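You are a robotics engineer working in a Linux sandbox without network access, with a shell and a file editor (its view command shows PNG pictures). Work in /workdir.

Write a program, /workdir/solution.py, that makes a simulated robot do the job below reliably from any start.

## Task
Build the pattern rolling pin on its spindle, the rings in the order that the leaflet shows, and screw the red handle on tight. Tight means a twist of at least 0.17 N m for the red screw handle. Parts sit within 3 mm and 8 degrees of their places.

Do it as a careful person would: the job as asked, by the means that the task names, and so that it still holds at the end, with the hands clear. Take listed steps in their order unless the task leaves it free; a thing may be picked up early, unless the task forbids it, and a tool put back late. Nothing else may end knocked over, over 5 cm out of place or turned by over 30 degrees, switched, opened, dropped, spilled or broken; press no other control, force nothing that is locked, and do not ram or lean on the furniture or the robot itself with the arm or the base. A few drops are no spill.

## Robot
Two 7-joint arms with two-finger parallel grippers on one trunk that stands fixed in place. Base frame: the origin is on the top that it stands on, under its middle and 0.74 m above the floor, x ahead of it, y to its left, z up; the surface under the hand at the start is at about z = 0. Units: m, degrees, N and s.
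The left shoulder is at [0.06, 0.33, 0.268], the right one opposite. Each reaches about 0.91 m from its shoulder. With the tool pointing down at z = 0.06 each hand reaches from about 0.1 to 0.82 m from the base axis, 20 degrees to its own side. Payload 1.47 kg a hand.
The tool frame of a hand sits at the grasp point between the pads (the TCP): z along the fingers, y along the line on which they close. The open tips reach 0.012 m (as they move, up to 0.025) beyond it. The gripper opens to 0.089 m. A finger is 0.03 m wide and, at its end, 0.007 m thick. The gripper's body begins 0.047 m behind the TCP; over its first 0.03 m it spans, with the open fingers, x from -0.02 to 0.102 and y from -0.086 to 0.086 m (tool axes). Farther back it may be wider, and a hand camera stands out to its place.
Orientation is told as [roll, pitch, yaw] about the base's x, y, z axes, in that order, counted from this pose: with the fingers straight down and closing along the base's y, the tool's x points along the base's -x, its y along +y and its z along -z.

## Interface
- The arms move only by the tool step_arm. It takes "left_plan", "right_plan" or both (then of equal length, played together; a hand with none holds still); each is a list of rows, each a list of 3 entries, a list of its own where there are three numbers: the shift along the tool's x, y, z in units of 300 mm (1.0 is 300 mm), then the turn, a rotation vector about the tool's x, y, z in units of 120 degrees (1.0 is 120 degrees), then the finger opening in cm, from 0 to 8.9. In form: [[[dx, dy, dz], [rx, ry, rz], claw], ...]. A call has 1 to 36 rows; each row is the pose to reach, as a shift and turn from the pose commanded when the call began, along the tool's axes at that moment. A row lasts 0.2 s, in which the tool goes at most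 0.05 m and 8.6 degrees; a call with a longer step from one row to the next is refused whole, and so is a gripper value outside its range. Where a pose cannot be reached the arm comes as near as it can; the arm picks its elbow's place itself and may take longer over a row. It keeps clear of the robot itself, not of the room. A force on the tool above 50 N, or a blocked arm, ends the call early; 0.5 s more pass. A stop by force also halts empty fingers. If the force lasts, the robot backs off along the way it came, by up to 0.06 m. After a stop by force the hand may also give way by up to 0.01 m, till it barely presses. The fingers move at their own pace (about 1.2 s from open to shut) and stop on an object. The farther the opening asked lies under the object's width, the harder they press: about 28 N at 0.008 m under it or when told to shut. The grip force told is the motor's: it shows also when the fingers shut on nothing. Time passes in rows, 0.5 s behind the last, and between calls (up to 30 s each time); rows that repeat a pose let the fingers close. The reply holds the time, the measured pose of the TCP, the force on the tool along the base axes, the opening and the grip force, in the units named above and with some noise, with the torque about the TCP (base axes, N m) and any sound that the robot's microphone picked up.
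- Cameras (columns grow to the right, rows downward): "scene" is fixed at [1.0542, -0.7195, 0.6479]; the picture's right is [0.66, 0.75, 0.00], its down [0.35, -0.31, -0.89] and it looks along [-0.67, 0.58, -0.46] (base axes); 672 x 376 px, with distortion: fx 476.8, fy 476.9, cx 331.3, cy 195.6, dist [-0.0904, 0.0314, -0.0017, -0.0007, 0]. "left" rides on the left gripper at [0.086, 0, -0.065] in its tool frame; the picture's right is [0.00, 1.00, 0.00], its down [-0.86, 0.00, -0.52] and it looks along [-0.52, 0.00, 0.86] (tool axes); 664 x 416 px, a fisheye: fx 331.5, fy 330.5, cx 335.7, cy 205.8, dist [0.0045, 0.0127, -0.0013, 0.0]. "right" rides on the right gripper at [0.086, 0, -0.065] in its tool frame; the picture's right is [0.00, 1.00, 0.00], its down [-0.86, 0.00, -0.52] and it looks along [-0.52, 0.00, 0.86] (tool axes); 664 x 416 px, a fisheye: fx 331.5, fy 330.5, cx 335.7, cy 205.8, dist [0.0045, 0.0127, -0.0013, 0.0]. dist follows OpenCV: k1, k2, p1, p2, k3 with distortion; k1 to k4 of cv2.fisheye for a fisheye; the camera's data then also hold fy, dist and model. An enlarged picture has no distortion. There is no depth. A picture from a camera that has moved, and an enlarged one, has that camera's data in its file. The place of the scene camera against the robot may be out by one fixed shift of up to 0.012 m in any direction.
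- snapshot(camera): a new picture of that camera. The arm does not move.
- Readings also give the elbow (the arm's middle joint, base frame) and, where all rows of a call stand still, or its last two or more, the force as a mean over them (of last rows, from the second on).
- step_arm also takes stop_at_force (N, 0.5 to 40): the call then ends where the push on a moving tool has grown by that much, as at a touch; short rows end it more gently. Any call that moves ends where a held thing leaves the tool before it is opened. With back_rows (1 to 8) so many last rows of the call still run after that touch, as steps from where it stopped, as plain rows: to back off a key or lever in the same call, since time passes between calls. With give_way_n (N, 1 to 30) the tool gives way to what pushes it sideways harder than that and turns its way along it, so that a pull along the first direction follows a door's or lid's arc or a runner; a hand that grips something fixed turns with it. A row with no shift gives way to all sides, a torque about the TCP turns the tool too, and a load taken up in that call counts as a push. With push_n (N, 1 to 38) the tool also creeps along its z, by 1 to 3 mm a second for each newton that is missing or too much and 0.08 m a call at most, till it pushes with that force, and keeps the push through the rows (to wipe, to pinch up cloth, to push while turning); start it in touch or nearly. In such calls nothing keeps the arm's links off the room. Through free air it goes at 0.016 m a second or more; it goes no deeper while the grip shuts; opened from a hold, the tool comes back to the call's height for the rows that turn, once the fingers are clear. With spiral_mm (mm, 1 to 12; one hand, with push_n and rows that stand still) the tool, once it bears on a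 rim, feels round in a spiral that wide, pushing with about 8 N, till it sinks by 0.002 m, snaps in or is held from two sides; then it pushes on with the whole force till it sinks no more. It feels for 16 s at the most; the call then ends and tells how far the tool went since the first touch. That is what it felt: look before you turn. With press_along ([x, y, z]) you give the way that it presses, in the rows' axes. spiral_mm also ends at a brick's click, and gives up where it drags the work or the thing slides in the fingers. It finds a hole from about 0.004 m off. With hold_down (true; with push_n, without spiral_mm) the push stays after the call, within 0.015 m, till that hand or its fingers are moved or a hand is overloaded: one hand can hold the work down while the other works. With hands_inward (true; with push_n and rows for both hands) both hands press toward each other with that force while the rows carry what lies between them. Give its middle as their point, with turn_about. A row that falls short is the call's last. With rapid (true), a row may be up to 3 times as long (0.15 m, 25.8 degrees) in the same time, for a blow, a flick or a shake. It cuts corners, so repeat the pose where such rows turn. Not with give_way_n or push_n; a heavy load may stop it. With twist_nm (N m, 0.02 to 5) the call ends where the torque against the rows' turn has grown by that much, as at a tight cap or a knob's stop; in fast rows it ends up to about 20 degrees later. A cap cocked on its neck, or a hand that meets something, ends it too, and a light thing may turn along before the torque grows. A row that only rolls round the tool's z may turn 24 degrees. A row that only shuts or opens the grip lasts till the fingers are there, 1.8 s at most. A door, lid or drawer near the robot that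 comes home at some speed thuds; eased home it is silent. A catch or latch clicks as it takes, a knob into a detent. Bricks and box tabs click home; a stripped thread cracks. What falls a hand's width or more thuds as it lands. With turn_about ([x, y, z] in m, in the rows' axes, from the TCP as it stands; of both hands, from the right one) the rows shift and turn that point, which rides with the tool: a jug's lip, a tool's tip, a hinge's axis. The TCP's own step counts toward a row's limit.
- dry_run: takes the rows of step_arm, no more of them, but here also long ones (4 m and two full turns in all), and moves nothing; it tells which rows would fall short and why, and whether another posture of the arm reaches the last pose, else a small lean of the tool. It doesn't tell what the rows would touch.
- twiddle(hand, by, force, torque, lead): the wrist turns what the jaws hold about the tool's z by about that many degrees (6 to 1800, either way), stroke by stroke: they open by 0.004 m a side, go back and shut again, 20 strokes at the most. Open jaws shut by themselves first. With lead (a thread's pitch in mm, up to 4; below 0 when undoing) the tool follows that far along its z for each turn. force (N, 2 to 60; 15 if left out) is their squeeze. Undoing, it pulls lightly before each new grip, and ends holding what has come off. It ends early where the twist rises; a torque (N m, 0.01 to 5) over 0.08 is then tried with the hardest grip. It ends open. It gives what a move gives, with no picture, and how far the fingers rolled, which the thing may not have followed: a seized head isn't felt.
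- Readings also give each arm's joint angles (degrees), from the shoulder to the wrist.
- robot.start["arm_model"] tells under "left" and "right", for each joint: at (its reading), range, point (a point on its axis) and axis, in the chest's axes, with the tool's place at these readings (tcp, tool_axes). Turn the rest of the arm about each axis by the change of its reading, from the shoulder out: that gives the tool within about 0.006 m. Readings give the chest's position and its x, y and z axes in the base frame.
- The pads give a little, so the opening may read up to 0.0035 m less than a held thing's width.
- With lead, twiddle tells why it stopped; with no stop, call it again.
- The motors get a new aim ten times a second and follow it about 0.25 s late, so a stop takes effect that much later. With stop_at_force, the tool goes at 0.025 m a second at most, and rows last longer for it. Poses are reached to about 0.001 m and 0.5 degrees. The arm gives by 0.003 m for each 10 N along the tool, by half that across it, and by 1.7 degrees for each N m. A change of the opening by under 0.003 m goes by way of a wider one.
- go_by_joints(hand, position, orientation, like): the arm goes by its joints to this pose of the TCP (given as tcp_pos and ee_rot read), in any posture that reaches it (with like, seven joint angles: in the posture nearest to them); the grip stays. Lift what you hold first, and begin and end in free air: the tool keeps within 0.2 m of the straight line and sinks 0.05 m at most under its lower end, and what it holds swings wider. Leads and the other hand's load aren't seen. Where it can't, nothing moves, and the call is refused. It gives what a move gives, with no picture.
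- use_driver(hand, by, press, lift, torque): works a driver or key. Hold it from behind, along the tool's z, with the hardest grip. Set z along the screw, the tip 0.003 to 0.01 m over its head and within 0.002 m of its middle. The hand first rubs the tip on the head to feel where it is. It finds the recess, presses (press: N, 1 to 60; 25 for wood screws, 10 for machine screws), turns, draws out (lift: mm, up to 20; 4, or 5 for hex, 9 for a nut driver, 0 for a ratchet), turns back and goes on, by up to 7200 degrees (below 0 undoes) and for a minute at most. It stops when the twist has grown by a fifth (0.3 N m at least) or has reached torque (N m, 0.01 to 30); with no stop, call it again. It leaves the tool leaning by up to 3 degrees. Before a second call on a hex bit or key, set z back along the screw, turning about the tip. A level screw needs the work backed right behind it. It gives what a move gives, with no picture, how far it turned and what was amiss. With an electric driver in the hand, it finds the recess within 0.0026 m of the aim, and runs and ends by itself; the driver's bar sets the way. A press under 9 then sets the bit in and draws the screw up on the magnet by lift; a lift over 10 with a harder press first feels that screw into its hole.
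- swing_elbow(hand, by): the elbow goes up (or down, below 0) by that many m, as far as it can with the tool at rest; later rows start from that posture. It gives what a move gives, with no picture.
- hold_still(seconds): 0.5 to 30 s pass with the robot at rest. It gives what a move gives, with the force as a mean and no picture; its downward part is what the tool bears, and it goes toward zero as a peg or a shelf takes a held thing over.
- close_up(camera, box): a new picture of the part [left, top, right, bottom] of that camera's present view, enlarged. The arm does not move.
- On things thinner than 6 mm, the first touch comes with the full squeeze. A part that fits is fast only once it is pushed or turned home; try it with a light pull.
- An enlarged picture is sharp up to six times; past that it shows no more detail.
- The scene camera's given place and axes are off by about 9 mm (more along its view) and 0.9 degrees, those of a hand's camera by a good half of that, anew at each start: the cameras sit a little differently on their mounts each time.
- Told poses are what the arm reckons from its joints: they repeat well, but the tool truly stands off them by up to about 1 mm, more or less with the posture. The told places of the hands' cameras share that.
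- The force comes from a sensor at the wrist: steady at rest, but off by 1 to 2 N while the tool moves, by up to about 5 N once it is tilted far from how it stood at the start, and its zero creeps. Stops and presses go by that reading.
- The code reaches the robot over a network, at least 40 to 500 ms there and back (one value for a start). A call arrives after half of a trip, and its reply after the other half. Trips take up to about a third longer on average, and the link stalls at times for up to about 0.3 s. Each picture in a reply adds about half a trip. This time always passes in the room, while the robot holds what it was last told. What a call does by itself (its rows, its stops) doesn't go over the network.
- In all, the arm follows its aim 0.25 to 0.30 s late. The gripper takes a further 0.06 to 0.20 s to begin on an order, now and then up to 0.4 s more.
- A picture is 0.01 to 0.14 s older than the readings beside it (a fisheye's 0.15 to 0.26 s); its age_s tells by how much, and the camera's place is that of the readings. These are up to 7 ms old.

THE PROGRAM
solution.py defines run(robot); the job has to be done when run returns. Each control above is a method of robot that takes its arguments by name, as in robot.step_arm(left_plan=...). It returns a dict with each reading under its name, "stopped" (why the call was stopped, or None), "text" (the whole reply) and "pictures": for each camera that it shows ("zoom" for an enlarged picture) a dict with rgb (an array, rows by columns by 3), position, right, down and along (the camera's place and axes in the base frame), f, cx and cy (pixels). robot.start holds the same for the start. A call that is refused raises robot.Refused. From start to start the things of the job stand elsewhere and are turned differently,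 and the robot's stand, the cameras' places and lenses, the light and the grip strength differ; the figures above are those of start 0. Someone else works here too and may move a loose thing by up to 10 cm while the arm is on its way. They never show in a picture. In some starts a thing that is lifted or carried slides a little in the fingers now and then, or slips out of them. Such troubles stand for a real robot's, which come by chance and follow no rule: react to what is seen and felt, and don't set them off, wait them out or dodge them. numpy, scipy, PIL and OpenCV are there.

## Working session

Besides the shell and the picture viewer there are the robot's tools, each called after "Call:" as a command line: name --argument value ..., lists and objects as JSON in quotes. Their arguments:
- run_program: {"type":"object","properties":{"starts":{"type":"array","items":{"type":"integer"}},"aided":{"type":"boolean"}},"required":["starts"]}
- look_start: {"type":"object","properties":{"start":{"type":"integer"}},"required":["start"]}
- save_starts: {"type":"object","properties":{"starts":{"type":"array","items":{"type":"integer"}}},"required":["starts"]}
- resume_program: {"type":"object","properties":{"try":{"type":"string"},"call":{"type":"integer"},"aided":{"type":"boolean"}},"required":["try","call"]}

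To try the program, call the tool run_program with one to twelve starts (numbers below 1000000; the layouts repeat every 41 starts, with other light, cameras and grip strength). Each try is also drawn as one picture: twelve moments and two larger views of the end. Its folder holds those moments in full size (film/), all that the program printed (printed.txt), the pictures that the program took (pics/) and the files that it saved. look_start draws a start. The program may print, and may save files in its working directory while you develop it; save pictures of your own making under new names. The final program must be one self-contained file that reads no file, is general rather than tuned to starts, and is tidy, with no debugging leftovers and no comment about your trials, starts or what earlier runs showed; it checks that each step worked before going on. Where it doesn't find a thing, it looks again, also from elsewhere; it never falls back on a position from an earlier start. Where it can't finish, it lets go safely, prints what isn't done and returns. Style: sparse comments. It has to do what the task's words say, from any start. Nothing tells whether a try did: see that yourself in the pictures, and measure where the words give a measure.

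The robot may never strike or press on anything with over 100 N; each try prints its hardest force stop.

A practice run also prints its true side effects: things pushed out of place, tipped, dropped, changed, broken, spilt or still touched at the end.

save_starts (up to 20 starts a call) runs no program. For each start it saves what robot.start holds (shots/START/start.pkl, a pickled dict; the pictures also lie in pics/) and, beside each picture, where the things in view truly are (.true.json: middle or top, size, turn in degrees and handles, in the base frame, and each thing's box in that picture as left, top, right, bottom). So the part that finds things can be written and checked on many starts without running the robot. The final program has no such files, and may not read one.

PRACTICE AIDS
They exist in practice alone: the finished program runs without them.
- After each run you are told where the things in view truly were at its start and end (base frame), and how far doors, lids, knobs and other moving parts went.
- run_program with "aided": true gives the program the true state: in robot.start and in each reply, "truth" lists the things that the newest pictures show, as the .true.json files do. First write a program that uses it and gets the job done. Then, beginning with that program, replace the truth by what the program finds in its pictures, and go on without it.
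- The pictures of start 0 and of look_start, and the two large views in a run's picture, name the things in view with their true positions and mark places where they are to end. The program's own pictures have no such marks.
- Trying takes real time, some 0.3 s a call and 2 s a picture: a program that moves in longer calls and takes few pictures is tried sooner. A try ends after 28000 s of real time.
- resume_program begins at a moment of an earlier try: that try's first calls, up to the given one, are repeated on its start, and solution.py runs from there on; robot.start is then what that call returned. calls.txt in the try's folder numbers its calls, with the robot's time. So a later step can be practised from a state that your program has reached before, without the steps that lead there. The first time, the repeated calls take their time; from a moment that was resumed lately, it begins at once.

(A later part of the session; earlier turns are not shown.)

```bash
cd /workdir; cat src/c_arm.py src/e_view.py
```

```text
# ---------------------------------------------------------------- moving an arm

class Arm:
    def __init__(self, robot, name, room):
        self.robot, self.name, self.room = robot, name, room
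        self.kin = Kinematics(robot.start["arm_model"][name], robot.start["chest position"])
        self.other = self.hold = None
        self.opening, self.parked, self.shunned = WIDE, False, []
        self.read(robot.start)
        self.aim_p, self.aim_R = self.p, self.R

    def read(self, reply):
        def value(key):
            return np.array(reply[f"{self.name}_{key}"], float)

        self.p, self.q, self.width = value("tcp_pos"), np.radians(value("joint angles")), float(value("grip_width"))
        self.R = Rotation.from_euler("xyz", value("ee_rot"), degrees=True).as_matrix() @ TOOL_DOWN
        self.torque = value("torque")

    @property
    def yaw(self):
        return np.arctan2(-self.R[0, 1], self.R[1, 1])

    def call(self, control, **arguments):
        try:
            reply = getattr(self.robot, control)(**arguments)
        except self.robot.Refused as refusal:
            raise Refusal(f"the {self.name} arm refuses: {refusal}") from None
        self.read(reply)
        self.aim_p, self.aim_R, self.parked = self.p, self.R, False
        if self.hold and "left the tool" in (reply["stopped"] or ""):
            self.hold = None
            raise Trouble("it slipped out of the fingers")
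        return reply

    def body(self, width=None):
        balls = hand_balls(self.width if width is None else width)
        return np.r_[balls, self.hold.balls()] if self.hold else balls

    def clearance(self, Q, width=None, skip=()):
        """The least free room of each posture; below zero it is too tight."""
        P, radii, link = self.kin.balls(np.atleast_2d(Q), self.body(width))
        moving = link > 0
        gap = self.room.gap(P[:, moving], (radii + 0.008 * (link < 6))[moving], skip).min(1)
        floor = np.where(radii > 0.0125, 0.005, -0.03) if self.room.spindle else TIP_Z * (link > 2)
        gap = np.minimum(gap, (P[..., 2] - radii - floor)[:, moving].min(1))

        def between(A, ra, B, rb):
            return (distances(A, B) - ra[:, None] - rb).min((1, 2))

        for near, far, margin in ((link == 0, link > 3, 0.022), (link == 0, link == 5, 0.036), (link == 1, link > 3, 0.012),
                                  ((link == 2) | (link == 3), link == 6, 0.0)):
            gap = np.minimum(gap, between(P[:, far], radii[far], P[:, near], radii[near]) - margin)
        theirs, their_radii, their_link = self.other.kin.balls(self.other.q, self.other.body())
        there = their_link == 0 if self.other in skip else their_link >= 0
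        return np.minimum(gap, 2 * (between(P[:, moving], radii[moving], theirs[there], their_radii[there]) - 0.033))

    def failed_near(self, Q):
        return sum((norm(Q - q) < 0.3 for q in self.shunned), np.zeros(Q.shape[:-1]))

    def awkwardness(self, Q):
        """Prefers a high elbow, joints away from their ends, a wrist bent the usual way and little travel."""
        elbow = self.kin.frames(Q)[0][3]
        return (8 * (0.57 - elbow[..., 2]) + 3 * np.maximum(0.4 - self.kin.slack(Q), 0)
                + 3 * np.clip(0.35 - Q[..., 5], 0, 0.6) + 0.15 * norm(Q - self.q)
                + 0.15 * np.abs(Q[..., 2]) + 0.25 * np.abs(Q[..., 4]) + 3 * self.failed_near(Q))

    def posture(self, poses, width=None, skip=(), touch=()):
        """The best (cost, posture) at the first pose from which the others are reached in straight lines, or None."""
        Q = self.kin.solve(*poses[0])
        if not len(Q):
            return None
        cost = self.awkwardness(Q)
        order = cost.argsort()[:60]
        gap = self.clearance(Q[order], width, skip)
        Q, cost, gap = Q[order][gap > 0], cost[order][gap > 0], gap[gap > 0]
        found = []
        for i in (cost + 30 * np.maximum(0.03 - gap, 0)).argsort()[:6]:
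            track = [Q[i]]
            for pose in poses[1:]:
                track.append(None if track[-1] is None else self.kin.follow(track[-1], *pose))
            if track[-1] is not None:
                least = min(gap[i], self.clearance(np.array(track), width, (*skip, *touch)).min())
                if least > 0:
                    found.append((self.awkwardness(np.array(track)).max() + 30 * max(0.03 - least, 0), Q[i]))
        return min(found, key=first, default=None)

    def choose(self, options, enough=8, **limits):
        """The best (cost, posture, label) among options (penalty, poses, label), or None."""
        found = []
        for penalty, poses, label in sorted(options, key=first):
            posture = self.posture(poses, **limits)
            if posture:
                found.append((penalty + posture[0], posture[1], label))
            if len(found) >= enough:
                break
        return min(found, key=first, default=None)

    def route(self, goal):
        """Postures that lead to the goal along straight lines in joint space."""
        def lifted(q):
            p, R = self.kin.pose(q)
            found = [q]
            while found[-1] is not None and p[2] < 0.36:
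                p = p + 0.05 * UP
                found.append(self.kin.follow(found[-1], p, R))
            return [q for q in found if q is not None]

        def free(a, b):
            key = a.tobytes(), b.tobytes(), margin
            if key not in known:
                Q = np.linspace(a, b, int(norm(b - a) / 0.03) + 2)
                from_ends = norm(Q[:, None] - ends)
                wanted = np.minimum((room_at_ends + 0.04 * from_ends).min(1), margin)
                tcp = self.kin.pose(Q)[0]
                lowest = np.min([p[2] + 0.5 * norm((tcp - p)[:, :2]) for p in self.kin.pose(ends)[0]], 0)
                known[key] = ((tcp[:, 2] > np.minimum(lowest, 0.16) - 0.02).all()
                              and not self.failed_near(Q[from_ends.min(1) > 0.35]).any()
                              and all((self.clearance(Q[::n]) > wanted[::n]).all() for n in (6, 1)))
            return known[key]

        def guesses(count):
            ups, downs = lifted(self.q), lifted(goal)
            ways = [[self.q, a, b, goal] for a in ups for b in downs]
            for _ in range(count):
                a, b = ups[rng.integers(len(ups))], downs[rng.integers(len(downs))]
                ways.append([self.q, a, scattered(a, b, 0.35), b, goal])
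                ways.append([self.q, a, *(np.r_[q[0], rng.normal([0, q[2], 0.4, q[4], 0.3], 0.2), q[6]] for q in (a, b)), b, goal])
            return sorted(ways, key=lambda way: norm(np.diff(way, axis=0)).sum() + 0.1 * len({id(q) for q in way}))

        def scattered(a, b, scatter):
            q = a + (b - a) * rng.uniform(0, 1, 7) + rng.normal(0, scatter, 7) * [1, 1, 1, 1, 0.5, 0.7, 1]
            return np.clip(q, *(self.kin.limits + [0.15, -0.15]).T)

        def grown(count):
            """Two trees of short steps grow from the ends until they see each other."""
            trees = [[[self.q]], [[goal]]]
            for i in range(count):
                tree, aim = trees[i % 2], scattered(*ends, 0.2 + i / count)
                branch = min(tree, key=lambda b: norm(b[-1] - aim))
                q = branch[-1] + unit(aim - branch[-1]) * min(norm(aim - branch[-1]), rng.uniform(0.1, 0.7))
                if free(branch[-1], q):
                    tree.append(branch + [q])
                    out, back = [tree[-1], min(trees[1 - i % 2], key=lambda b: norm(b[-1] - q))][::1 - 2 * (i % 2)]
                    yield out + back[::-1]

        ends, known, rng = np.array([self.q, goal]), {}, np.random.default_rng(len(self.shunned))
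        room_at_ends = np.minimum(self.clearance(ends), 0.01) - 0.003
        for margin, make, count in ((0.02, guesses, 0), (0.02, guesses, 60), (0.008, guesses, 60), (0.008, grown, 1200)):
            for way in make(count):
                if all(a is b or free(a, b) for a, b in zip(way, way[1:])):
                    corners = [self.q]
                    while corners[-1] is not goal:
                        corners.append(next(q for q in way[::-1] if free(corners[-1], q)))
                    return corners[1:]
        self.shunned.append(goal)
        raise Trouble(f"there is no free way for the {self.name} arm")

    def travel(self, goal):
        """Goes to a posture in short legs; where a leg is refused, it seeks another way."""
        for _ in range(3):
            corners = [self.q, *self.route(goal)]
            try:
                for a, b in zip(corners, corners[1:]):
                    count = int(np.abs((b - a) * [1, 1, 1, 1, 1, 0.7, 0.25]).max() / 0.7) + 1
                    for q in np.linspace(a, b, count + 1)[1:]:
                        self.go(q)
                return self.move(*self.kin.pose(goal))
            except Refusal:
                self.shunned.append(q)
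        raise Trouble(f"the {self.name} arm cannot get there")

    def go(self, q, halvings=2):
        p, R = self.kin.pose(q)
        angles = Rotation.from_matrix(R @ TOOL_DOWN).as_euler("xyz", degrees=True)
        try:
            reply = self.call("go_by_joints", hand=self.name, position=p.tolist(), orientation=angles.tolist(),
                              like=np.degrees(q).tolist())
        except Refusal:
            if not halvings:
                raise
            self.go((self.q + q) / 2, halvings - 1)
            return self.go(q, halvings - 1)
        if reply["stopped"]:
            self.shunned.append(q)
            raise Trouble(reply["stopped"])
        self.aim_p, self.aim_R = p, R

    def move(self, p=None, R=None, opening=None, pace=0.03, rest=0, **stops):
        """A straight move of the tool; tells whether it got there without one of the stops asked for."""
        p0, R0 = self.aim_p, self.aim_R
        p, R = p0 if p is None else p, R0 if R is None else R
        self.opening = self.opening if opening is None else float(np.clip(opening, 0, WIDE))
        shift, spin = (p - p0) @ R0, Rotation.from_matrix(R0.T @ R).as_rotvec(degrees=True)
        count = int(min(max(norm(shift) / pace, norm(spin) / (pace * 260)) + 1, 36 - rest))
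        shares = np.minimum(np.arange(1, count + rest + 1) / count, 1)
        rows = [[(shift * s / 0.3).tolist(), (spin * s / 120).tolist(), round(self.opening * 100, 3)] for s in shares]
        stopped = self.call("step_arm", **{f"{self.name}_plan": rows}, **stops)["stopped"]
        if stopped and "row's line" in stopped and norm(spin) < 0.1:
            self.aim_p, self.aim_R = p0 + unit(p - p0) * (unit(p - p0) @ (self.p - p0)), R0
        elif not stopped and norm(self.p - p) < 0.004:
            self.aim_p, self.aim_R = p, R
        elif not (stopped and stops):
            self.shunned.append(self.q)
            raise Trouble(stopped or f"the {self.name} arm falls short")
        return not stopped


# ---------------------------------------------------------------- pictures

def blur(image, sigma):
    return cv2.GaussianBlur(image.astype(np.float32), (0, 0), sigma)


def disc(radius):
    return cv2.getStructuringElement(cv2.MORPH_ELLIPSE, (2 * radius + 1,) * 2)


def is_table(colours):
    r, g, b = np.moveaxis(colours, -1, 0)
    return (g - r > 0.11 * g + 2) & (b > r) & (b < 1.25 * g) & (g > 35)


class View:
    """A picture with its camera; the fix is the camera's shift and turn on its mount, in its own axes."""

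    def __init__(self, picture, fix=np.zeros(6)):
        self.picture = picture
        axes = np.array([picture["right"], picture["down"], picture["along"]], float).T
        self.eye = np.array(picture["position"]) + axes @ fix[:3]
        self.axes = axes @ Rotation.from_rotvec(fix[3:]).as_matrix()
        self.size = np.array(picture["rgb"].shape[1::-1])

    @cached_property
    def rgb(self):
        """The picture with its colours scaled so that the table looks as usual."""
        rgb = self.picture["rgb"].astype(np.float32)
        table = rgb[::3, ::3][is_table(blur(rgb, 1.5)[::3, ::3])]
        return rgb * (TABLE_COLOUR / np.median(table, 0)) if len(table) > 1000 else rgb

    def project(self, P):
        """Pixels of points; far outside of the picture for those behind the camera or beyond its lens."""
        lens = self.picture
        x, y, z = np.moveaxis((P - self.eye) @ self.axes, -1, 0)
        r = np.hypot(x, y) + 1e-12
        angle = np.arctan2(r, z)
        if lens.get("model") == "fisheye":
            scale = angle * np.polyval([*lens["dist"][::-1], 1], angle ** 2) / r
            x, y, limit = x * scale, y * scale, 1.05
        else:
            x, y, limit = x / np.maximum(z, 1e-6), y / np.maximum(z, 1e-6), 1.35
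            if "dist" in lens:
                k1, k2, p1, p2, k3 = lens["dist"]
                r2, limit = x * x + y * y, 0.9
                gain = np.polyval([k3, k2, k1, 1], r2)
                x, y = x * gain + 2 * p1 * x * y + p2 * (r2 + 2 * x * x), y * gain + 2 * p2 * x * y + p1 * (r2 + 2 * y * y)
        pixels = np.stack([lens["f"] * x + lens["cx"], lens.get("fy", lens["f"]) * y + lens["cy"]], -1)
        return np.where((angle < limit)[..., None], pixels, -1e4)

    def shows(self, P, border=0):
        pixels = self.project(P)
        return ((pixels >= border) & (pixels <= self.size - 1 - border)).all(-1)

    def sample(self, P, image=None):
        """The image's values at points in the room; zero where the picture does not show them."""
        image = self.rgb if image is None else image
        pixels = self.project(P).astype(np.float32).reshape(-1, 2)
        rows = np.pad(pixels, ((0, -len(pixels) % 1024), (0, 0))).reshape(-1, 1024, 2)
        values = cv2.remap(image, rows, None, cv2.INTER_LINEAR).reshape(-1, *image.shape[2:])
        return values[:len(pixels)].reshape(P.shape[:-1] + image.shape[2:])

    def onto(self, P, z):
        """Where the lines of sight through P meet the height z."""
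        return self.eye + (P - self.eye) * ((z - self.eye[2]) / (P[..., 2] - self.eye[2]))[..., None]


def best_pose(score, middle, reach, step, rounds=4):
    """The pose that scores best: a search on a grid, then on ever finer ones."""
    middle, reach, step = (np.array(v, float) for v in (middle, reach, step))
    for _ in range(rounds):
        poses = middle + grid(*map(spread, reach, step)).reshape(-1, len(middle))
        scores = np.concatenate([score(poses[i:i + 2000]) for i in range(0, len(poses), 2000)])
        middle, reach, step = poses[scores.argmax()], np.where(reach > 0, step, 0), step / 3
    return middle, scores.max()


def placed(points, poses):
    """Points of a thing in the room, for each of its poses (x, y, yaw)."""
    poses = np.asarray(poses)
    return points @ np.swapaxes(turn("z", poses[..., 2]), -1, -2) + (poses * [1, 1, 0])[..., None, :]


def circle(radius, count=32):
    """Points of an outline and their outward directions."""
    normals = heading(np.arange(count) * 2 * np.pi / count)
    return np.array([radius * normals, normals])


def oblong(half_x, half_y, share=0.75, count=8):
    normals = np.repeat(heading(steps(0, 270, 90)), count, 0)
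    along = np.tile(np.linspace(-share, share, count), 4)[:, None] * np.cross(UP, normals)
    return np.array([(normals + along) * [half_x, half_y, 0], normals])


def handle_outline(normals):
    """The points of the handle's rounded square that face in the given directions."""
    return (SIZES["handle"][0] - 0.005) * np.sign(normals) + 0.005 * normals


class Edges:
    """Tells how well the outlines of things fall on a picture's edges, as probed across a gap."""

    def __init__(self, view, about, gap):
        pixel = norm(about - view.eye) / view.picture["f"]
        self.view, self.gap = view, max(gap, pixel)
        self.image = blur(np.log(view.rgb + 25), 0.7 * self.gap / pixel)

    def contrast(self, points, normals):
        inner, outer = (self.view.sample(points + s * self.gap * normals, self.image) for s in (-1, 1))
        return (np.tanh(norm(inner - outer) / 0.6) * (inner[..., 0] > 3) * (outer[..., 0] > 3)).mean(-1)

    def prism(self, outline, height, middles, axes, silhouette=False):
        """The contrast along an outline on top of a prism, or along its foot where a side faces the camera."""
        points, normals = (v @ np.swapaxes(axes, -1, -2) for v in outline)
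        points = points + middles[..., None, :]
        facing = silhouette & (((self.view.eye - points) * normals).sum(-1) > 0)
        return self.contrast(points + axes[..., None, :, 2] * height * (0.5 - facing[..., None]), normals)

    def flanks(self, middles, axes):
        """The contrast along the two long sides of the handle's silhouette."""
        radius, height = SIZES["handle"]
        sight = ((self.view.eye - middles)[..., None, :] @ axes) * [1, 1, 0]
        normals = unit(radius * unit(sight) + np.repeat([[1], [-1]], 9, 0) * np.cross(UP, sight))
        points = handle_outline(normals) + np.tile(np.linspace(-0.45, 0.45, 9), 2)[:, None] * height * UP
        return self.contrast(points @ np.swapaxes(axes, -1, -2) + middles[..., None, :], normals @ np.swapaxes(axes, -1, -2))

    def hole(self, kind, *pose):
        return self.prism(oblong(HOLE / 2, HOLE / 2), SIZES[kind][1], *pose)

    def rim(self, kind, *pose):
        radius, height = SIZES[kind]
        if kind == "handle":
            ends = (self.prism(oblong(radius, radius, 0.55), height, *pose, silhouette) for silhouette in (False, True))
            return (sum(ends) + self.flanks(*pose)) / 3
        return self.prism(circle(CORE_RADIUS if kind in RINGS else radius), height, *pose, kind not in RINGS)

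    def part(self, kind, *pose):
        return self.rim(kind, *pose) if kind == "handle" else (self.hole(kind, *pose) + self.rim(kind, *pose)) / 2


def upright(poses, z):
    """Middles and axes for poses (x, y, yaw) at a height."""
    return poses * [1, 1, 0] + z * UP, turn("z", poses[..., 2])


def shade(colour, light):
    """Two figures for the hue and one for the brightness against a light patch nearby."""
    r, g, b = np.moveaxis(np.log(colour + 1), -1, 0)
    return np.stack([r - g, b - g, g - np.log(light + 1)], -1)


def enlarge(robot, camera, view, points):
    """An enlarged picture of the part of a camera's view that holds the points."""
    pixels = np.clip(view.project(points), 0, view.size)
    half = np.maximum(np.ptp(pixels, axis=0) / 2, 30)
    middle = np.clip((pixels.min(0) + pixels.max(0)) / 2, half, view.size - half)
    return robot.close_up(camera=camera, box=np.r_[middle - half, middle + half].tolist())["pictures"]["zoom"]
```

```bash
cd /workdir; cat src/g_parts.py src/h_hand.py
```

```text
# ---------------------------------------------------------------- finding the parts

RIMS = {"green": (-0.35, -0.78, -0.22), "yellow": (0.28, -1.3, 0.04), "red": (1.08, -0.25, -0.9), "blue": (-0.42, 0.4, -0.45),
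        "brown": (0.48, -0.42, -0.75)}
BARE = [(-0.26, -0.07, -0.25), (-0.26, -0.07, -0.8), (0.2, -0.33, -0.03)]  # table, shaded table, wood


def redness(colours):
    r, g, b = np.moveaxis(colours, -1, 0)
    return np.clip(((r - np.maximum(g, b) - np.abs(g - b)) / (r + 25) - 0.15) / 0.15, 0, 1)


def greyness(colours):
    return np.clip((0.22 - norm(shade(colours, 1)[..., :2] - [0.07, -0.06])) / 0.1, 0, 1).astype(np.float32)


def likeness(kind, colours):
    """How much colours look like the side of a part of that kind."""
    if kind in ("handle", "spacer"):
        return (redness if kind == "handle" else greyness)(colours)
    hue = np.array(RIMS.get(kind, (0.24, -0.4))[:2])
    return np.clip((0.12 + 0.25 * norm(hue) - norm(shade(colours, 1)[..., :2] - hue)) / 0.1 + 0.5, 0, 1).astype(np.float32)


def peaks(score, floor, apart):
    rows, columns = np.nonzero((score > floor) & (score >= cv2.dilate(score, disc(apart))))
    order = np.argsort(-score[rows, columns])
    return rows[order], columns[order]


def spot_parts(view, solid=None):
    """Places that may hold a part: a dark hole in a bright face, or else a solid patch with the colour of that kind."""
    step, reach = 0.0015, 0.1 + view.eye[2]
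    P = grid(view.eye[0] + spread(reach, step), view.eye[1] + spread(reach, step), [0.014])[:, :, 0]
    colours = blur(view.sample(P), 1.2)
    table, red = is_table(colours), colours[..., 0]
    near = (norm(P[..., :2] - view.eye[:2]) < reach) & (cv2.blur(table.astype(np.float32), (71, 71)) > 0.2)
    if solid:
        depth = cv2.distanceTransform((likeness(solid, colours) > 0.5).astype(np.uint8), cv2.DIST_L2, 3) * step
        return P[peaks(blur(depth, 3) * near, 0.22 * min(SIZES[solid][1], 0.023), 25)]
    around = np.min([np.roll(red * ~table, np.round(heading(a)[:2] * 0.013 / step).astype(int), (0, 1)) for a in steps(0, 330, 30)], axis=0)
    return P[peaks(blur((around - red) / (around + 20), 1) * (around > 70) * (red > 5) * near, 0.08, 12)]


def kind_by_colour(view, top, radii=(0.0229, 0.0255)):
    """Which holed part has its top there, by the colours beside its hole; None if they suit none."""
    away = circle(1)[1]
    away = away[away @ unit((top - view.eye) * [1, 1, 0]) > -0.2]
    face, core, *rims = (np.median(view.sample(top + r * away), 0) for r in (0.0135, 0.0198, *radii))
    if shade(face, 1)[0] < -0.1 or face.min() < 20:
        return None
    if face[2] > 0.72 * face[0] and norm(np.log((core + 1) / face)) > 0.3:
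        return "spacer"
    for rim in rims:
        misfit = norm((shade(rim, face[1]) - np.array([*RIMS.values(), *BARE])) * [1, 1, 0.7])
        if misfit.min() > 0.65 or face[2] > 0.9 * face[0]:
            return None
        if misfit.argmin() < len(RIMS):
            return list(RIMS)[misfit.argmin()]
    return "disc"


def measure_holed(view, seen, room, kind=None):
    """The ring, spacer or disc whose hole is seen about that point, or None."""
    rough, fine = Edges(view, seen, 0.0012), Edges(view, seen, 0.0004)
    floor, fits = room.floor(view.onto(seen, PLATE[2] + 0.014)), []
    for shape in [kind] if kind else [RINGS[0], "spacer", "disc"]:
        z, top = floor + SIZES[shape][1] / 2, floor + SIZES[shape][1]
        pose, score = best_pose(lambda poses: rough.part(shape, *upright(poses, z)), view.onto(seen, top) * [1, 1, 0],
                                (0.006, 0.006, 0.7), (0.0012, 0.0012, 0.175), 2)
        found = kind or kind_by_colour(view, at(pose, top))
        if found and SIZES[found] == SIZES[shape]:
            fits.append((score, found, pose, z))
    if not fits:
        return None
    _, kind, pose, z = max(fits, key=first)
    pose = best_pose(lambda poses: fine.part(kind, *upright(poses, z)), pose, (0.0008, 0.0008, 0.12), (0.0004, 0.0004, 0.03), 3)[0]
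    sure = rough.hole(kind, *upright(pose, z)) > 0.5 and rough.rim(kind, *upright(pose, z)) > 0.25
    return Part(kind, pose, pose[2], floor=floor) if sure else None


def measure_solid(view, seen, room, kind):
    """The handle, or another part on its edge, whose silhouette covers the coloured patch about that point; or None."""
    scale = 0.0008 / (norm(seen - view.eye) / view.picture["f"])
    corner = view.project(seen) - 80 * scale
    rgb = cv2.warpAffine(blur(view.rgb, max(0.4 * scale, 0.8)), np.c_[np.eye(2) * scale, corner], (160, 160),
                         flags=cv2.INTER_LINEAR | cv2.WARP_INVERSE_MAP)
    (radius, height), handle = SIZES[kind], kind == "handle"
    alike = np.maximum(likeness(kind, rgb), likeness("disc", rgb) * (kind in RINGS))
    outline = handle_outline(circle(1, 16)[1] @ turn("z", 0.2)) if handle else circle(radius - 0.001, 20)[0]
    body = np.r_[outline + height / 2 * UP, outline - height / 2 * UP]

    def mask(points):
        hull = cv2.convexHull(np.round(16 * (view.project(points) - corner) / scale).astype(np.int32))
        return cv2.fillConvexPoly(np.zeros((160, 160), np.uint8), hull, 1, shift=4)

    def cover(poses):
        return np.array([cv2.mean(worth, m)[0] * cv2.countNonZero(m) for m in map(mask, placed(points, poses))])

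    fits, worth = [], 2 * alike - 1
    for pitch, turns in ((np.pi / 2, 1.5), (0.0, 0.6))[:1 + handle]:
        part = Part(kind, seen, pitch=pitch, floor=room.floor(seen))
        points = body @ turn("y", pitch).T + part.middle[2] * UP
        pose, score = best_pose(cover, view.onto(seen, part.middle[2]) * [1, 1, 0], (0.02, 0.02, turns), (0.004, 0.004, 0.3))
        part.xy, part.yaw, points = pose[:2], pose[2], placed(points, pose)
        whole, top = mask(points), mask(points[points[:, 2] > points[:, 2].max() - 0.002])
        lit = (cv2.mean(rgb, top)[0] + 1) / (cv2.mean(rgb, whole)[0] + 1)
        fits.append((score * np.clip(lit, 1, 1.6) ** 0.35, part, whole, points))
    _, part, whole, points = max(fits, key=first)
    around = cv2.dilate(whole, disc(6)) - cv2.dilate(whole, disc(2))
    clear = view.shows(points, 2).all() and (rgb.max(-1)[around > 0] < 50).mean() < 0.12
    clear = clear and room.gap(part.middle[None], 0, room.parts) > 0 and not room.hides(view.eye, part.middle)
    if not part.lying and norm(seen - view.eye) < 0.25 and end_is_holed(view, part, 1):
        part.pitch = np.pi
    return part if clear and cv2.mean(alike, whole)[0] > 0.75 and cv2.mean(alike, around)[0] < 0.3 else None


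def end_is_holed(view, part, side):
    """Whether the end of the handle on that side of its axis shows a hole."""
    middle = part.middle + side * part.height / 2 * part.axes[:, 2]
    centres = middle + grid(spread(0.003, 0.001), spread(0.003, 0.001), [0]).reshape(-1, 1, 3) @ part.axes.T
    inner, outer = (np.median(view.sample(centres + circle(r, 12)[0] @ part.axes.T), 1) for r in (0.002, 0.007))
    return norm(np.log((inner + 10) / (outer + 10))).max() > 0.45


def measure_held(view, kind, middle, axes, across):
    """The pose of a part that may have slid between the pads, or turned about the line across them; None if unseen."""
    ahead = unit(np.cross(across, axes[:, 2]))

    def poses(changes):
        spun = Rotation.from_rotvec(changes[:, 3:4] * across) * Rotation.from_rotvec(changes[:, 4:5] * axes[:, 2])
        return middle + changes[:, :3] @ np.array([ahead, across, axes[:, 2]]), spun.as_matrix() @ axes

    def scorer(edges):
        return lambda changes: edges.part(kind, *poses(changes)) - np.abs(changes) @ [5, 0, 5, 0.3, 0]

    def fit(freedom):
        near = np.array([0.001, 0.001, 0.001, 0.04, 0.04]) * (np.array(freedom) > 0)
        change = best_pose(scorer(rough), np.zeros(5), freedom, (0.0015, 0.0015, 0.0015, 0.1, 0.1), 3)[0]
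        for _ in range(3):
            change, score = best_pose(scorer(fine), change, near / 2, np.maximum(near, 1e-9) / 2, 2)
        return score - 0.015 * np.count_nonzero(freedom), change

    rough, fine = Edges(view, middle, 0.001), Edges(view, middle, 0.0003)
    spin = 0 if kind == "handle" else 0.2
    score, change = max((fit((0.009, 0.0015, slide, tip, spin)) for slide, tip in ((0, 0), (0.015, 0), (0.015, 0.5))), key=first)
    return tuple(v[0] for v in poses(change[None])) if score > 0.2 else None


def measure_on_spindle(view, kind, spindle, low, high):
    """The part of that kind whose lower face is on the spindle between two heights, or None."""
    radius, height = SIZES[kind]
    middle, spin = at(spindle.xy, (low + high + height) / 2), kind == "handle"
    grey = greyness(blur(view.rgb, 1.5))

    def scorer(gap):
        def score(poses):
            pose = poses[:, :3], turn("z", poses[:, 3])
            if kind != "spacer":
                return edges.rim(kind, *pose)
            face = view.sample(pose[0][:, None] + height / 2 * UP + circle(radius - 0.0015)[0], grey).mean(-1)
            return face * (edges.rim(kind, *pose) + edges.prism(circle(radius), height, *pose)) / 1.5

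        edges = Edges(view, middle, gap)
        return score

    pose = best_pose(scorer(0.001), [*middle, spindle.yaw], (0.001, 0.001, (high - low) / 2, 0.8 * spin), (0.001, 0.001, 0.0015, 0.1), 2)[0]
    pose, fit = best_pose(scorer(0.0004), pose, (0.001, 0.001, 0.002, 0.04 * spin), (0.00025, 0.00025, 0.0005, 0.02), 2)
    top = pose[:3] + height / 2 * UP
    if kind == "handle":
        suits = redness(np.median(view.sample(top + circle(0.008)[0]), 0)) > 0.5
    else:
        is_grey = np.median(view.sample(top + circle(0.0135)[0], grey)) > 0.5
        suits = is_grey if kind == "spacer" else not is_grey and kind_by_colour(view, top, [0.0229]) == kind
    return Part(kind, pose, pose[3], floor=pose[2] - height / 2) if fit > 0.42 and suits else None


class Survey:
    """Sightings of still things from many poses tell both where they are and how the hand cameras sit."""

    def __init__(self):
        self.fixes = np.zeros((2, 6))
        self.things, self.sightings = [], []

    def settled(self, camera):
        return len({tuple(s[2]) for s in self.sightings if s[0] == camera}) >= 3

    def add(self, camera, view, thing, point, doubt=1.0):
        if thing not in self.things:
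            self.things.append(thing)
        told, ray = View(view.picture), point - view.eye
        doubt *= 0.0002 + 0.0025 * (ray @ ray) / abs(ray[2])
        self.sightings.append((camera, self.things.index(thing), told.eye, told.axes, ray @ view.axes, point[2], doubt))

    def adjust(self):
        if not self.sightings:
            return
        camera, thing, eyes, axes, rays, heights, doubts = map(np.array, zip(*self.sightings))
        shares = (thing == np.arange(len(self.things))[:, None]) / doubts ** 2
        shares /= shares.sum(1, keepdims=True)

        def places(fixes):
            fix = fixes.reshape(2, 6)[camera]
            eye = eyes + np.einsum("nij,nj->ni", axes, fix[:, :3])
            ray = np.einsum("nij,nj->ni", axes, Rotation.from_rotvec(fix[:, 3:]).apply(rays))
            return (eye + ray * ((heights - eye[:, 2]) / ray[:, 2])[:, None])[:, :2]

        def misfits(fixes):
            xy = places(fixes)
            return np.r_[((xy - (shares @ xy)[thing]) / doubts[:, None]).ravel(), fixes / usual]

        usual = np.tile(np.repeat([0.005, 0.008], 3), 2)
        fixes = optimize.least_squares(misfits, self.fixes.ravel(), x_scale=usual, loss="soft_l1", f_scale=1.5).x
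        self.fixes = fixes.reshape(2, 6)
        for item, xy in zip(self.things, shares @ places(fixes)):
            item.xy = xy


# ---------------------------------------------------------------- a hand with its camera

class Hold:
    """How a part sits in a hand: its middle and axes in the tool's frame."""

    def __init__(self, kind, part_pose, tool_pose):
        (middle, axes), (p, R) = part_pose, tool_pose
        self.kind, self.middle, self.axes = kind, (middle - p) @ R, R.T @ axes

    def part_pose(self, p, R):
        return p + R @ self.middle, R @ self.axes

    def tool_pose(self, middle, axes):
        R = axes @ self.axes.T
        return middle - R @ self.middle, R

    def balls(self):
        radius, height = SIZES[self.kind]
        points = spread(0.02, 0.01)[:, None] * UP if self.kind == "handle" else circle(radius - 0.01, 8)[0]
        return np.c_[self.middle + points @ self.axes.T, np.full(len(points), 0.012)]


def grip_pose(part, yaw, tilt, shift):
    """The tool's pose with the pads round a part and their lowest corner just clear of the table."""
    R, tip = tool_axes(yaw, tilt), finger_reach(part.span)
    xy = at(part.xy, 0) + shift * heading(yaw)
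    if part.on_edge:
        return at(xy, part.middle[2]) - R @ [0, 0, tip + 0.2 * part.radius], R
    if part.kind == "handle" and not part.lying:
        return at(xy, part.floor + 0.038) - R @ [0, 0, tip - 0.016], R
    low_side = -1 if tilt >= 0 else 1
    inset = min(PAD_HALF_WIDTH, 0.22 * min(part.height, 2 * part.radius) / max(np.tan(abs(tilt)), 1e-6))
    return at(xy - low_side * inset * heading(yaw), part.floor + 0.0015) - R @ [low_side * PAD_HALF_WIDTH, 0, tip], R


def descent(p, R):
    return [(p + height * UP, R) for height in (HOVER, HOVER / 2, 0)]


class Hand(Arm):
    def __init__(self, robot, name, room, survey):
        super().__init__(robot, name, room)
        self.survey, self.camera, self.lens = survey, ("left", "right").index(name), robot.start["pictures"][name]
        self.failed_grips, view = [], View(self.lens)
        self.mount_p, self.mount_R = (view.eye - self.p) @ self.R, self.R.T @ view.axes

    def view(self, picture):
        return View(picture, self.survey.fixes[self.camera])

    def view_from(self, p, R):
        right, down, along = (R @ self.mount_R).T
        return self.view({**self.lens, "position": p + R @ self.mount_p, "right": right, "down": down, "along": along})

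    def snapshot(self):
        return self.view(self.robot.snapshot(camera=self.name)["pictures"][self.name])

    def close_up(self, points):
        return self.view(enlarge(self.robot, self.name, self.view_from(self.p, self.R), points))

    def covers(self, R, tcps, points):
        """For each place of the tool, which points its camera shows clear of the fingers."""
        view = self.view_from(np.zeros(3), R)
        share = view.project(points - tcps[:, None]) / view.size
        return ((share > 0.04) & (share < [0.96, 0.6])).all(-1)

    def room_for(self, part, grip, width):
        p, R = grip_pose(part, *grip)
        balls = hand_balls(width)
        P = p + balls[:, :3] @ R.T + np.linspace(0, HOVER, 5)[:, None, None] * UP
        return self.room.gap(P, balls[:, 3], (part,)).min()

    def blind_to(self, part, p, R):
        return self.room.hides(p + R @ self.mount_p, part.middle + circle(0.012, 4)[0] + 0.005 * UP).any()

    def plan_grip(self, part, grips, play=0.009):
        """The best (cost, posture above the part, (grip, opening)) among grips (yaw, tilt, shift), or None."""
        width, options = part.span + 2 * play, []
        failed = Counter(round(tilt, 1) for xy, tilt in self.failed_grips if norm(xy - part.xy) < 0.012)
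        for grip in grips:
            gap = self.room_for(part, grip, width)
            if gap > 0 and failed[round(grip[1], 1)] < 2:
                poses = descent(*grip_pose(part, *grip))
                penalty = abs(grip[1]) + 60 * abs(grip[2]) + 60 * max(0.012 - gap, 0) + 3 * self.blind_to(part, *poses[0])
                options.append((penalty, poses, (grip, width)))
        hold, self.hold = self.hold, None
        plan = self.choose(options, 36, width=width, skip=(part, self.other))
        self.hold = hold
        return plan

    def park(self, busy, places):
        """Tucks the arm away from the points where the other one is busy, and from the places where it works."""
        work = np.array([at(xy, z) for xy in places for z in (0.1, 0.3, 0.5)])
        work = np.r_[work, (work + self.other.kin.shoulder) / 2 + 0.2 * UP]

        def away(Q, points, first_link):
            P, _, link = self.kin.balls(np.atleast_2d(Q), self.body())
            return distances(P[:, link >= first_link][:, ::2], points).min((1, 2))

        if self.parked and away(self.q, busy, 1) > 0.15:
            return
        Q = grid(steps(-160, 160, 20), steps(-25, 15, 20), steps(-90, 90, 45), steps(70, 130, 30), [0], steps(60, 120, 30), self.q[6:])
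        Q = np.r_[Q.reshape(-1, 7), [self.q] * self.parked or np.zeros((0, 7))]
        tcp = self.kin.pose(Q)[0] - self.kin.shoulder
        Q = Q[(tcp[:, 2] > 0.12) & (norm(tcp[:, :2]) < 0.36)]
        cost = 0.2 * norm(Q - self.q) - 12 * np.minimum(away(Q, work, 3), 0.3) - 40 * np.minimum(away(Q, busy, 1), 0.18)
        sweep = self.kin.pose(np.linspace(np.c_[np.full(len(Q), self.q[0]), Q[:, 1:]], Q, 12))[0]
        cost += 3 * (self.room.gap(sweep[2:], 0.07) < 0).any(0) + 3 * self.failed_near(Q)
        Q, cost = Q[cost.argsort()[:600]], np.sort(cost)[:600]
        best = Q[(cost + 100 * np.maximum(0.025 - self.clearance(Q), 0)).argmin()]
        if norm(best - self.q) > 0.2:
            self.travel(best)
        self.parked = True
```

```bash
cd /workdir; cat src/f_scene.py; cat dev/wrap.py dev/lib.py dev/stand.py dev/corner.py; ls runs | tail -20
```

```text
# ---------------------------------------------------------------- the leaflet, the wall and the spindle

def on_sheet(uv):
    """Leaflet points from their places to the right of its middle and up from its lower edge."""
    u, v = np.moveaxis(np.asarray(uv, float), -1, 0)
    return np.stack([u, v * np.cos(SHEET_LEAN), v * np.sin(SHEET_LEAN)], -1)


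def find_leaflet(views, near=None):
    """Seeks a sheet of printed paper that stands on the table; gives its pose and a score."""
    layers = []
    for view in views:
        rgb = blur(view.rgb, 0.8)
        grey = rgb.mean(-1)
        bare = cv2.morphologyEx(rgb, cv2.MORPH_CLOSE, disc(4))
        paper = (np.ptp(bare / [1.05, 1, 0.93], axis=-1) < 0.16 * bare[..., 1]) & (bare[..., 1] > 140)
        ink = paper & (grey < 0.88 * bare.mean(-1))
        printed = paper * np.minimum(blur(ink, 12) / 0.04, 1)
        layers.append(blur(printed - is_table(rgb), 1.5))

    half = SHEET_WIDTH / 2

    def scorer(edge):
        across, up = np.linspace(edge - half, half - edge, 7), np.linspace(edge, SHEET_LENGTH - edge, 4)
        inner = on_sheet(grid(across, up).reshape(-1, 2))
        outer = np.r_[np.c_[across, np.full(7, -edge), np.zeros(7)], on_sheet(grid([-half - edge, half + edge], up).reshape(-1, 2))]
        points, weights = np.r_[inner, outer], np.r_[np.full(len(inner), 1 / len(inner)), np.full(len(outer), -1 / len(outer))]
        return lambda poses: sum(view.sample(placed(points, poses), layer) @ weights for view, layer in zip(views, layers))

    if near is None:
        near = best_pose(scorer(0.03), (0.5, 0, 0), (0.5, 0.8, np.pi), (0.04, 0.04, 0.2), 1)[0]
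    near = best_pose(scorer(0.015), near, (0.06, 0.06, 0.25), (0.012, 0.012, 0.05), 2)[0]
    return best_pose(scorer(0.005), near, (0.016, 0.016, 0.06), (0.004, 0.004, 0.015), 3)


PRINTED = {"green": (-0.17, -0.45, -1.12), "yellow": (0.3, -0.75, -0.88), "red": (0.68, -0.13, -1.48), "blue": (-0.14, 0.2, -1.33),
           "brown": (0.26, -0.17, -1.45), "disc": (0.22, -0.32, -0.68), "spacer": (0.02, -0.05, -0.32)}


def step_places():
    """Where the panels after the first draw the side of the part that they add."""
    panels = np.arange(1, sum(KIT.values()))
    return np.c_[0.0818 * (panels % 5 - 2), 0.229 - 0.088 * (panels // 5)]


def read_leaflet(view, leaflet):
    """The parts in the order of the leaflet's steps, or None if the picture leaves a doubt."""
    def colours(places, poses, image=None):
        values = view.sample(placed(on_sheet(places).reshape(-1, 3), poses), image)
        return values.reshape(*np.shape(poses)[:-1], *places.shape[:-1], -1)

    band = step_places()[:, None] + grid(spread(0.012, 0.002), spread(0.002, 0.002)).reshape(-1, 2)
    pose = find_leaflet([view], leaflet)[0]
    dark = blur(view.rgb[..., 2], 1.5)
    pose = best_pose(lambda poses: -colours(band, poses, dark).mean((1, 2, 3)), pose, (0.018, 0.018, 0.06), (0.003, 0.003, 0.015), 2)[0]
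    paper = np.median(colours(step_places()[:, None] + grid([-0.029, 0.029], spread(0.008, 0.004)).reshape(-1, 2), pose), 1)
    if paper.min() < 100:
        return None
    shades = shade(np.median(colours(band, pose), 1) / paper * 255, 255)
    kinds = list(PRINTED)
    misfit = norm((shades[:, None] - np.array(list(PRINTED.values()))) * [1, 1, 0.6])
    order = [kinds[i] for i in misfit.argmin(1)] + ["handle"]
    return order if Counter(order) == KIT and misfit.min(1).max() < 0.4 else None


GROUND = grid(np.arange(-0.2, 1.1, 0.01), np.arange(-0.9, 0.9, 0.01), [0.0])[:, :, 0]


def find_table(views):
    """The cells of the ground grid where the pictures show bare table."""
    seen = np.any([is_table(view.sample(GROUND)) & (norm(GROUND - view.eye) < 3 * view.eye[2]) for view in views], axis=0)
    labels, _ = ndimage.label(ndimage.binary_opening(seen, np.ones((3, 3))))
    return (labels > 0) & (np.bincount(labels.ravel())[labels] > 100)


def find_wall(table, leaflet):
    """The wall rises from the table's edge behind the leaflet; all four edges tell how the table is turned."""
    normals = heading(leaflet[2] + steps(65, 115, 0.5) + steps(0, 270, 90)[:, None])
    rim = GROUND[table & ~ndimage.binary_erosion(table, iterations=4)]
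    reach = normals @ rim.T
    edge = np.partition(reach, -5)[..., -5]
    best = np.exp(-np.abs(edge[..., None] - reach) / 0.015).sum((0, 2)).argmax()
    return normals[0, best], edge[0, best] + 0.003


def find_spindle(view):
    """Seeks a wooden plate with bare table all round it; gives its pose, or None."""
    r, g, b = np.moveaxis(blur(view.rgb, 1), -1, 0)
    wood = (r > 1.02 * g) & (g > 1.18 * b) & (r > 90)
    layer = blur(1.0 * wood - is_table(view.rgb), 1)
    inner = np.r_[oblong(0.052, 0.037, 1, 4)[0], circle(0.02, 6)[0]] + PLATE[2] * UP
    outer = oblong(0.07, 0.055, 1, 4)[0]

    def score(poses):
        return view.sample(placed(inner, poses), layer).mean(-1) - view.sample(placed(outer, poses), layer).mean(-1)

    cells = GROUND[ndimage.uniform_filter(view.sample(GROUND, wood.astype(np.float32)), 7) > 0.7]
    cells = cells[norm(cells - view.eye) < 1.8 * view.eye[2]]
    if not len(cells):
        return None
    poses = (cells[:, None] + steps(0, 165, 15)[:, None] * UP).reshape(-1, 3)
    pose, fit = best_pose(score, poses[score(poses).argmax()], (0.01, 0.01, 0.2), (0.003, 0.003, 0.05), 2)
    return measure_spindle(view, pose) if fit > 1.3 else None


def measure_spindle(view, pose):
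    def scorer(edges):
        return lambda poses: (edges.prism(oblong(*PLATE[:2], 0.9, 16), PLATE[2], *upright(poses, PLATE[2] / 2), True)
                              + 0.3 * edges.prism(oblong(*BLOCK[:2]), 0, *upright(poses, BLOCK[2])))

    rough, fine = (Edges(view, at(pose, 0), gap) for gap in (0.003, 0.0007))
    pose = best_pose(scorer(rough), pose, (0.014, 0.014, 0.12), (0.002, 0.002, 0.04), 2)[0]
    pose, score = best_pose(scorer(fine), pose, (0.002, 0.002, 0.03), (0.0007, 0.0007, 0.01), 3)
    return pose if score > 0.35 else None


# ================= DEV =================
import pickle,time,traceback,sys
np.set_printoptions(precision=4,suppress=True,linewidth=200)
def kind_of(n):
    for k in ('spacer','disc','handle')+RINGS:
        if k in n: return k
class Log:
    def __init__(s,robot): s.r=robot;s.start=robot.start;s.Refused=robot.Refused;s.n=0;s.log={};s.truth=robot.start.get('truth');s.t=0;s.f=open('dev.txt','w')
    def say(s,*a): print('#%d %.0fs'%(s.n,s.t),*a,file=s.f,flush=True)
    def __getattr__(s,name):
        def f(**kw):
            try: r=getattr(s.r,name)(**kw)
            except s.Refused as e:
                s.say('REFUSED',name,e,np.round(kw.get('like',0)));raise
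            s.n+=1;s.t=r.get('clock',s.t)
            if r.get('pictures'): s.truth=r.get('truth')
            s.log[s.n]=(name,kw,{k:({c:{a:b for a,b in p.items() if a!='rgb'} for c,p in v.items()} if k=='pictures' else v) for k,v in r.items() if k!='text'})
            ex={k:v for k,v in r.items() if not k.startswith(('left_','right_','chest','text','clock','truth','pictures','left joints','right joints','stopped in','taken','stops so','head pan')) and v is not None}
            if ex and name not in('close_up','snapshot'): s.say('  ',name,str(ex)[:170])
            if name=='go_by_joints':
                d=np.array(r[kw['hand']+'_joint angles'])-kw['like']
                if abs(d).max()>20: s.say('   like off',d.round())
            return r
        return f
LOG=None
def nearest_true(kind,P):
    c=[t for t in (LOG.truth or []) if kind_of(t['name'])==kind]
    return min(c,key=lambda t:norm(np.array(t['centre'])-P),default=None)
def err(kind,middle,axes):
    t=nearest_true(kind,middle)
    if not t: return ''
    return 'err %s yaw %.1f truetilt %s'%(((middle-t['centre'])*1000).round(1),np.degrees(wrap(np.arctan2(axes[1,0],axes[0,0])-np.radians(t['yaw']),np.pi/2)),t['tilt'])
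def hook(cls,name,after=None,before=None):
    old=getattr(cls,name)
    def new(self,*a,**k):
        b=before(self,*a) if before else None
        try: r=old(self,*a,**k)
        except Trouble as e:
            LOG.say(name,'TROUBLE',e);raise
        if after: after(self,r,b,*a)
        return r
    setattr(cls,name,new)
def _obs(self,r,b,hand):
    worst=max([(norm(np.array(nearest_true(p.kind,p.middle)['centre'])-p.middle),p.kind) for p in r[1] if nearest_true(p.kind,p.middle)],default=(0,''))
    LOG.say('observe',hand.name,hand.p.round(2),'seen',len(r[1]),'known',len(self.room.parts),'worst %.1f %s'%(worst[0]*1000,worst[1]),'fix',(self.survey.fixes[hand.camera]*1000).round(1))
hook(Job,'observe',_obs)
hook(Job,'get_bearings',lambda s,r,b:LOG.say('bearings',s.room.leaflet,s.room.wall,s.builder.name,s.focus))
hook(Job,'survey_spindle',lambda s,r,b:LOG.say('spindle',s.room.spindle.xy,np.degrees(s.room.spindle.yaw).round(1),s.builder.name,s.room.wall))
hook(Job,'read_order',lambda s,r,b:LOG.say('order',r))
hook(Job,'grasp',None,lambda s,h,p,plan:LOG.say('GRASP',h.name,p.kind,p.xy,'cost %.1f'%plan[0],np.degrees(plan[2][0][:2]).round(),plan[2][0][2],np.degrees(plan[1]).round()))
hook(Job,'set_down',lambda s,r,b,h:LOG.say('set down',s.focus))
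def _ch(s,r,b):
    h=s.builder;H=h.hold
    LOG.say('hold',H.kind,'moved',((H.middle-b.middle)*1000).round(1),np.degrees(Rotation.from_matrix(H.axes@b.axes.T).as_rotvec()).round(1),err(H.kind,*H.part_pose(h.p,h.R)))
hook(Job,'check_hold',_ch,lambda s:s.builder.hold)
hook(Job,'lower_on_tip',lambda s,r,b,*a:LOG.say('lowered to %.4f'%s.bottom(),'level %.4f'%s.room.spindle.level,s.room.spindle.xy))
hook(Job,'look_at_stack',lambda s,r,b,k,seat:LOG.say('stack',k,r[0] and ('%.4f'%r[0].floor,err(k,r[0].middle,r[0].axes))))
hook(Job,'test_twist',lambda s,r,b:LOG.say('twist',r,s.builder.p))
hook(Hand,'park',lambda s,r,b,*a:norm(b-s.q)>.05 and LOG.say('park',s.name,np.degrees(s.q).round()),lambda s,*a:s.q);hook(Job,'find_hole',lambda s,r,b,p:LOG.say('hole',r.xy,np.degrees(r.yaw).round(),nearest_true('handle',r.middle)));hook(Job,'offer');hook(Job,'thread');hook(Job,'screw')
_b=Job.build
def _build(s):
    try: _b(s)
    except (Stuck,Trouble): raise
    except Exception: traceback.print_exc(file=sys.stdout); raise
Job.build=_build
_run=run
def run(robot):
    global LOG
    LOG=Log(robot);t=time.process_time()
    try: _run(LOG)
    except Exception: traceback.print_exc(file=sys.stdout)
    finally:
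        pickle.dump(LOG.log,open('log.pkl','wb'));LOG.say('cpu %.0f'%(time.process_time()-t))
import glob
exec(''.join(open(f).read() for f in sorted(glob.glob('/workdir/src/[a-z]_*.py')))); exec(open('/workdir/dev/mock.py').read())

_mr=Job.make_room
def make_room(self,order):
    hand=self.builder
    for kind in STAND:
      for part in [p for p in self.room.parts if p.kind==kind]:
        plan=hand.plan_grip(part,[(part.yaw+a,np.radians(t),0) for a in steps(0,330,30) for t in ((48,) if kind in RINGS else (52,))])
        if not plan: continue
        self.grasp(hand,part,plan)
        part.yaw=plan[2][0][0]; hand.hold.axes=hand.R.T@part.axes
        for spot in self.bare_spots(hand):
            parts=[Part(kind,spot,yaw,s*np.pi/2,.004) for yaw in steps(0,340,20) for s in(1,-1)]
            o=[(0,descent(*hand.hold.tool_pose(p.middle,p.axes)),p) for p in parts]
            f=hand.choose([x for x in o if x[1][0][1][2,2]<-.4],18,width=hand.width+.018,skip=(hand.other,))
            if f: break
        if not f: self.set_down(hand); continue
        self.send(hand,f[1]); hand.move(hand.aim_p-(HOVER+.006)*UP,pace=.003,stop_at_force=3); self.let_go(hand)
        hand.move(hand.aim_p+HOVER*UP); self.room.parts.append(f[2]); f[2].fake=True; LOG.say('STOOD',kind,spot)
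        break
    self.room.parts=[p for p in self.room.parts if not hasattr(p,'fake')]
    order[:]=STAND
    self.needed=Counter(STAND)+Counter(p.kind for p in self.room.parts)
    for kind in STAND:
        for _ in range(4):
            try:
                self.free_hands(); 
                if kind=='spacer': self.room.parts=[p for p in self.room.parts if p.kind!='spacer' or p.on_edge]; 
                self.sought=kind
                ok=self.search(lambda:any(p.kind==kind and p.on_edge for p in self.room.parts),self.room.spindle.xy,.2)
                LOG.say('FOUND',kind,ok,[(p.xy,np.degrees(p.yaw)) for p in self.room.parts if p.on_edge])
                if ok: self.shift([p for p in self.room.parts if p.kind==kind and p.on_edge][0]); self.search(lambda:next(it),self.focus,.1) if (it:=iter([0,1,1])) else 0
                break
            except Trouble as t: print(kind,t)
    raise Stuck('test over')
Job.make_room=make_room
"""random awkward landings: which remedy gets the part"""
exec(open('/workdir/dev/dry.py').read().split("if __name__")[0])
rng=np.random.default_rng(int(sys.argv[1])); tally=Counter()
for it in range(int(sys.argv[2])):
    n=rng.integers(40); j=Dry(Fake(n)); j.get_bearings(); true_room(things(n),j.room); sp=j.room.spindle; j.room.parts=j.room.parts[4:]; sp.level=rng.uniform(.08,.2)
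    for k in range(4):
        kind=rng.choice(['red','spacer','disc','handle']); r=SIZES[kind][0]; edge=rng.random()<.3 or kind=='handle'
        while 1:
            xy=sp.xy+rng.normal(0,.2,2); p=Part(kind,xy,rng.uniform(0,6),np.pi/2*edge); P=at(xy,.01)[None]
            c={'mast':j.room.from_mast(P)[0]+.006,'leaflet':j.room.from_leaflet(P)[0],'stand':sp.distance(P)[0],'wall':j.room.wall[1]-P[0]@j.room.wall[0],'base':min(norm(xy-h.kin.shoulder[:2]) for h in j.hands)-.063}
            w=min(c,key=c.get)
            if (.03 if kind=='handle' else r)<c[w]<r+.025 and j.room.gap(P)[0]>.01 and xy[0]>-.05: break
        j.room.parts.append(p); t=time.process_time(); b=j.builder
        res='direct' if not edge and b.plan_grip(p,grips_for(p)) else None
        if not res:
            j.grasp=lambda *a:0; j.set_down=lambda *a:0; j.send=lambda *a:0
            for h in j.hands: h.move=lambda *a,**k:0
            res='shift' if j.shift(p) else 'drag' if j.drag(p) else 'NONE'
        if res=='NONE': print(n,kind,'edge'*edge,xy.round(3),w,'%.3f'%c[w],'cpu %.0f'%(time.process_time()-t),flush=True)
        tally[w,res]+=1; j.forget(p)
print(sorted(tally.items()))
020_start38
021_start0
022_start8
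023_start8
024_start8
025_start12
025_start24
025_start25
025_start28
025_start34
025_start7
026_start8
027_start10
027_start11
027_start14
027_start17
027_start22
027_start28
027_start31
027_start35
```

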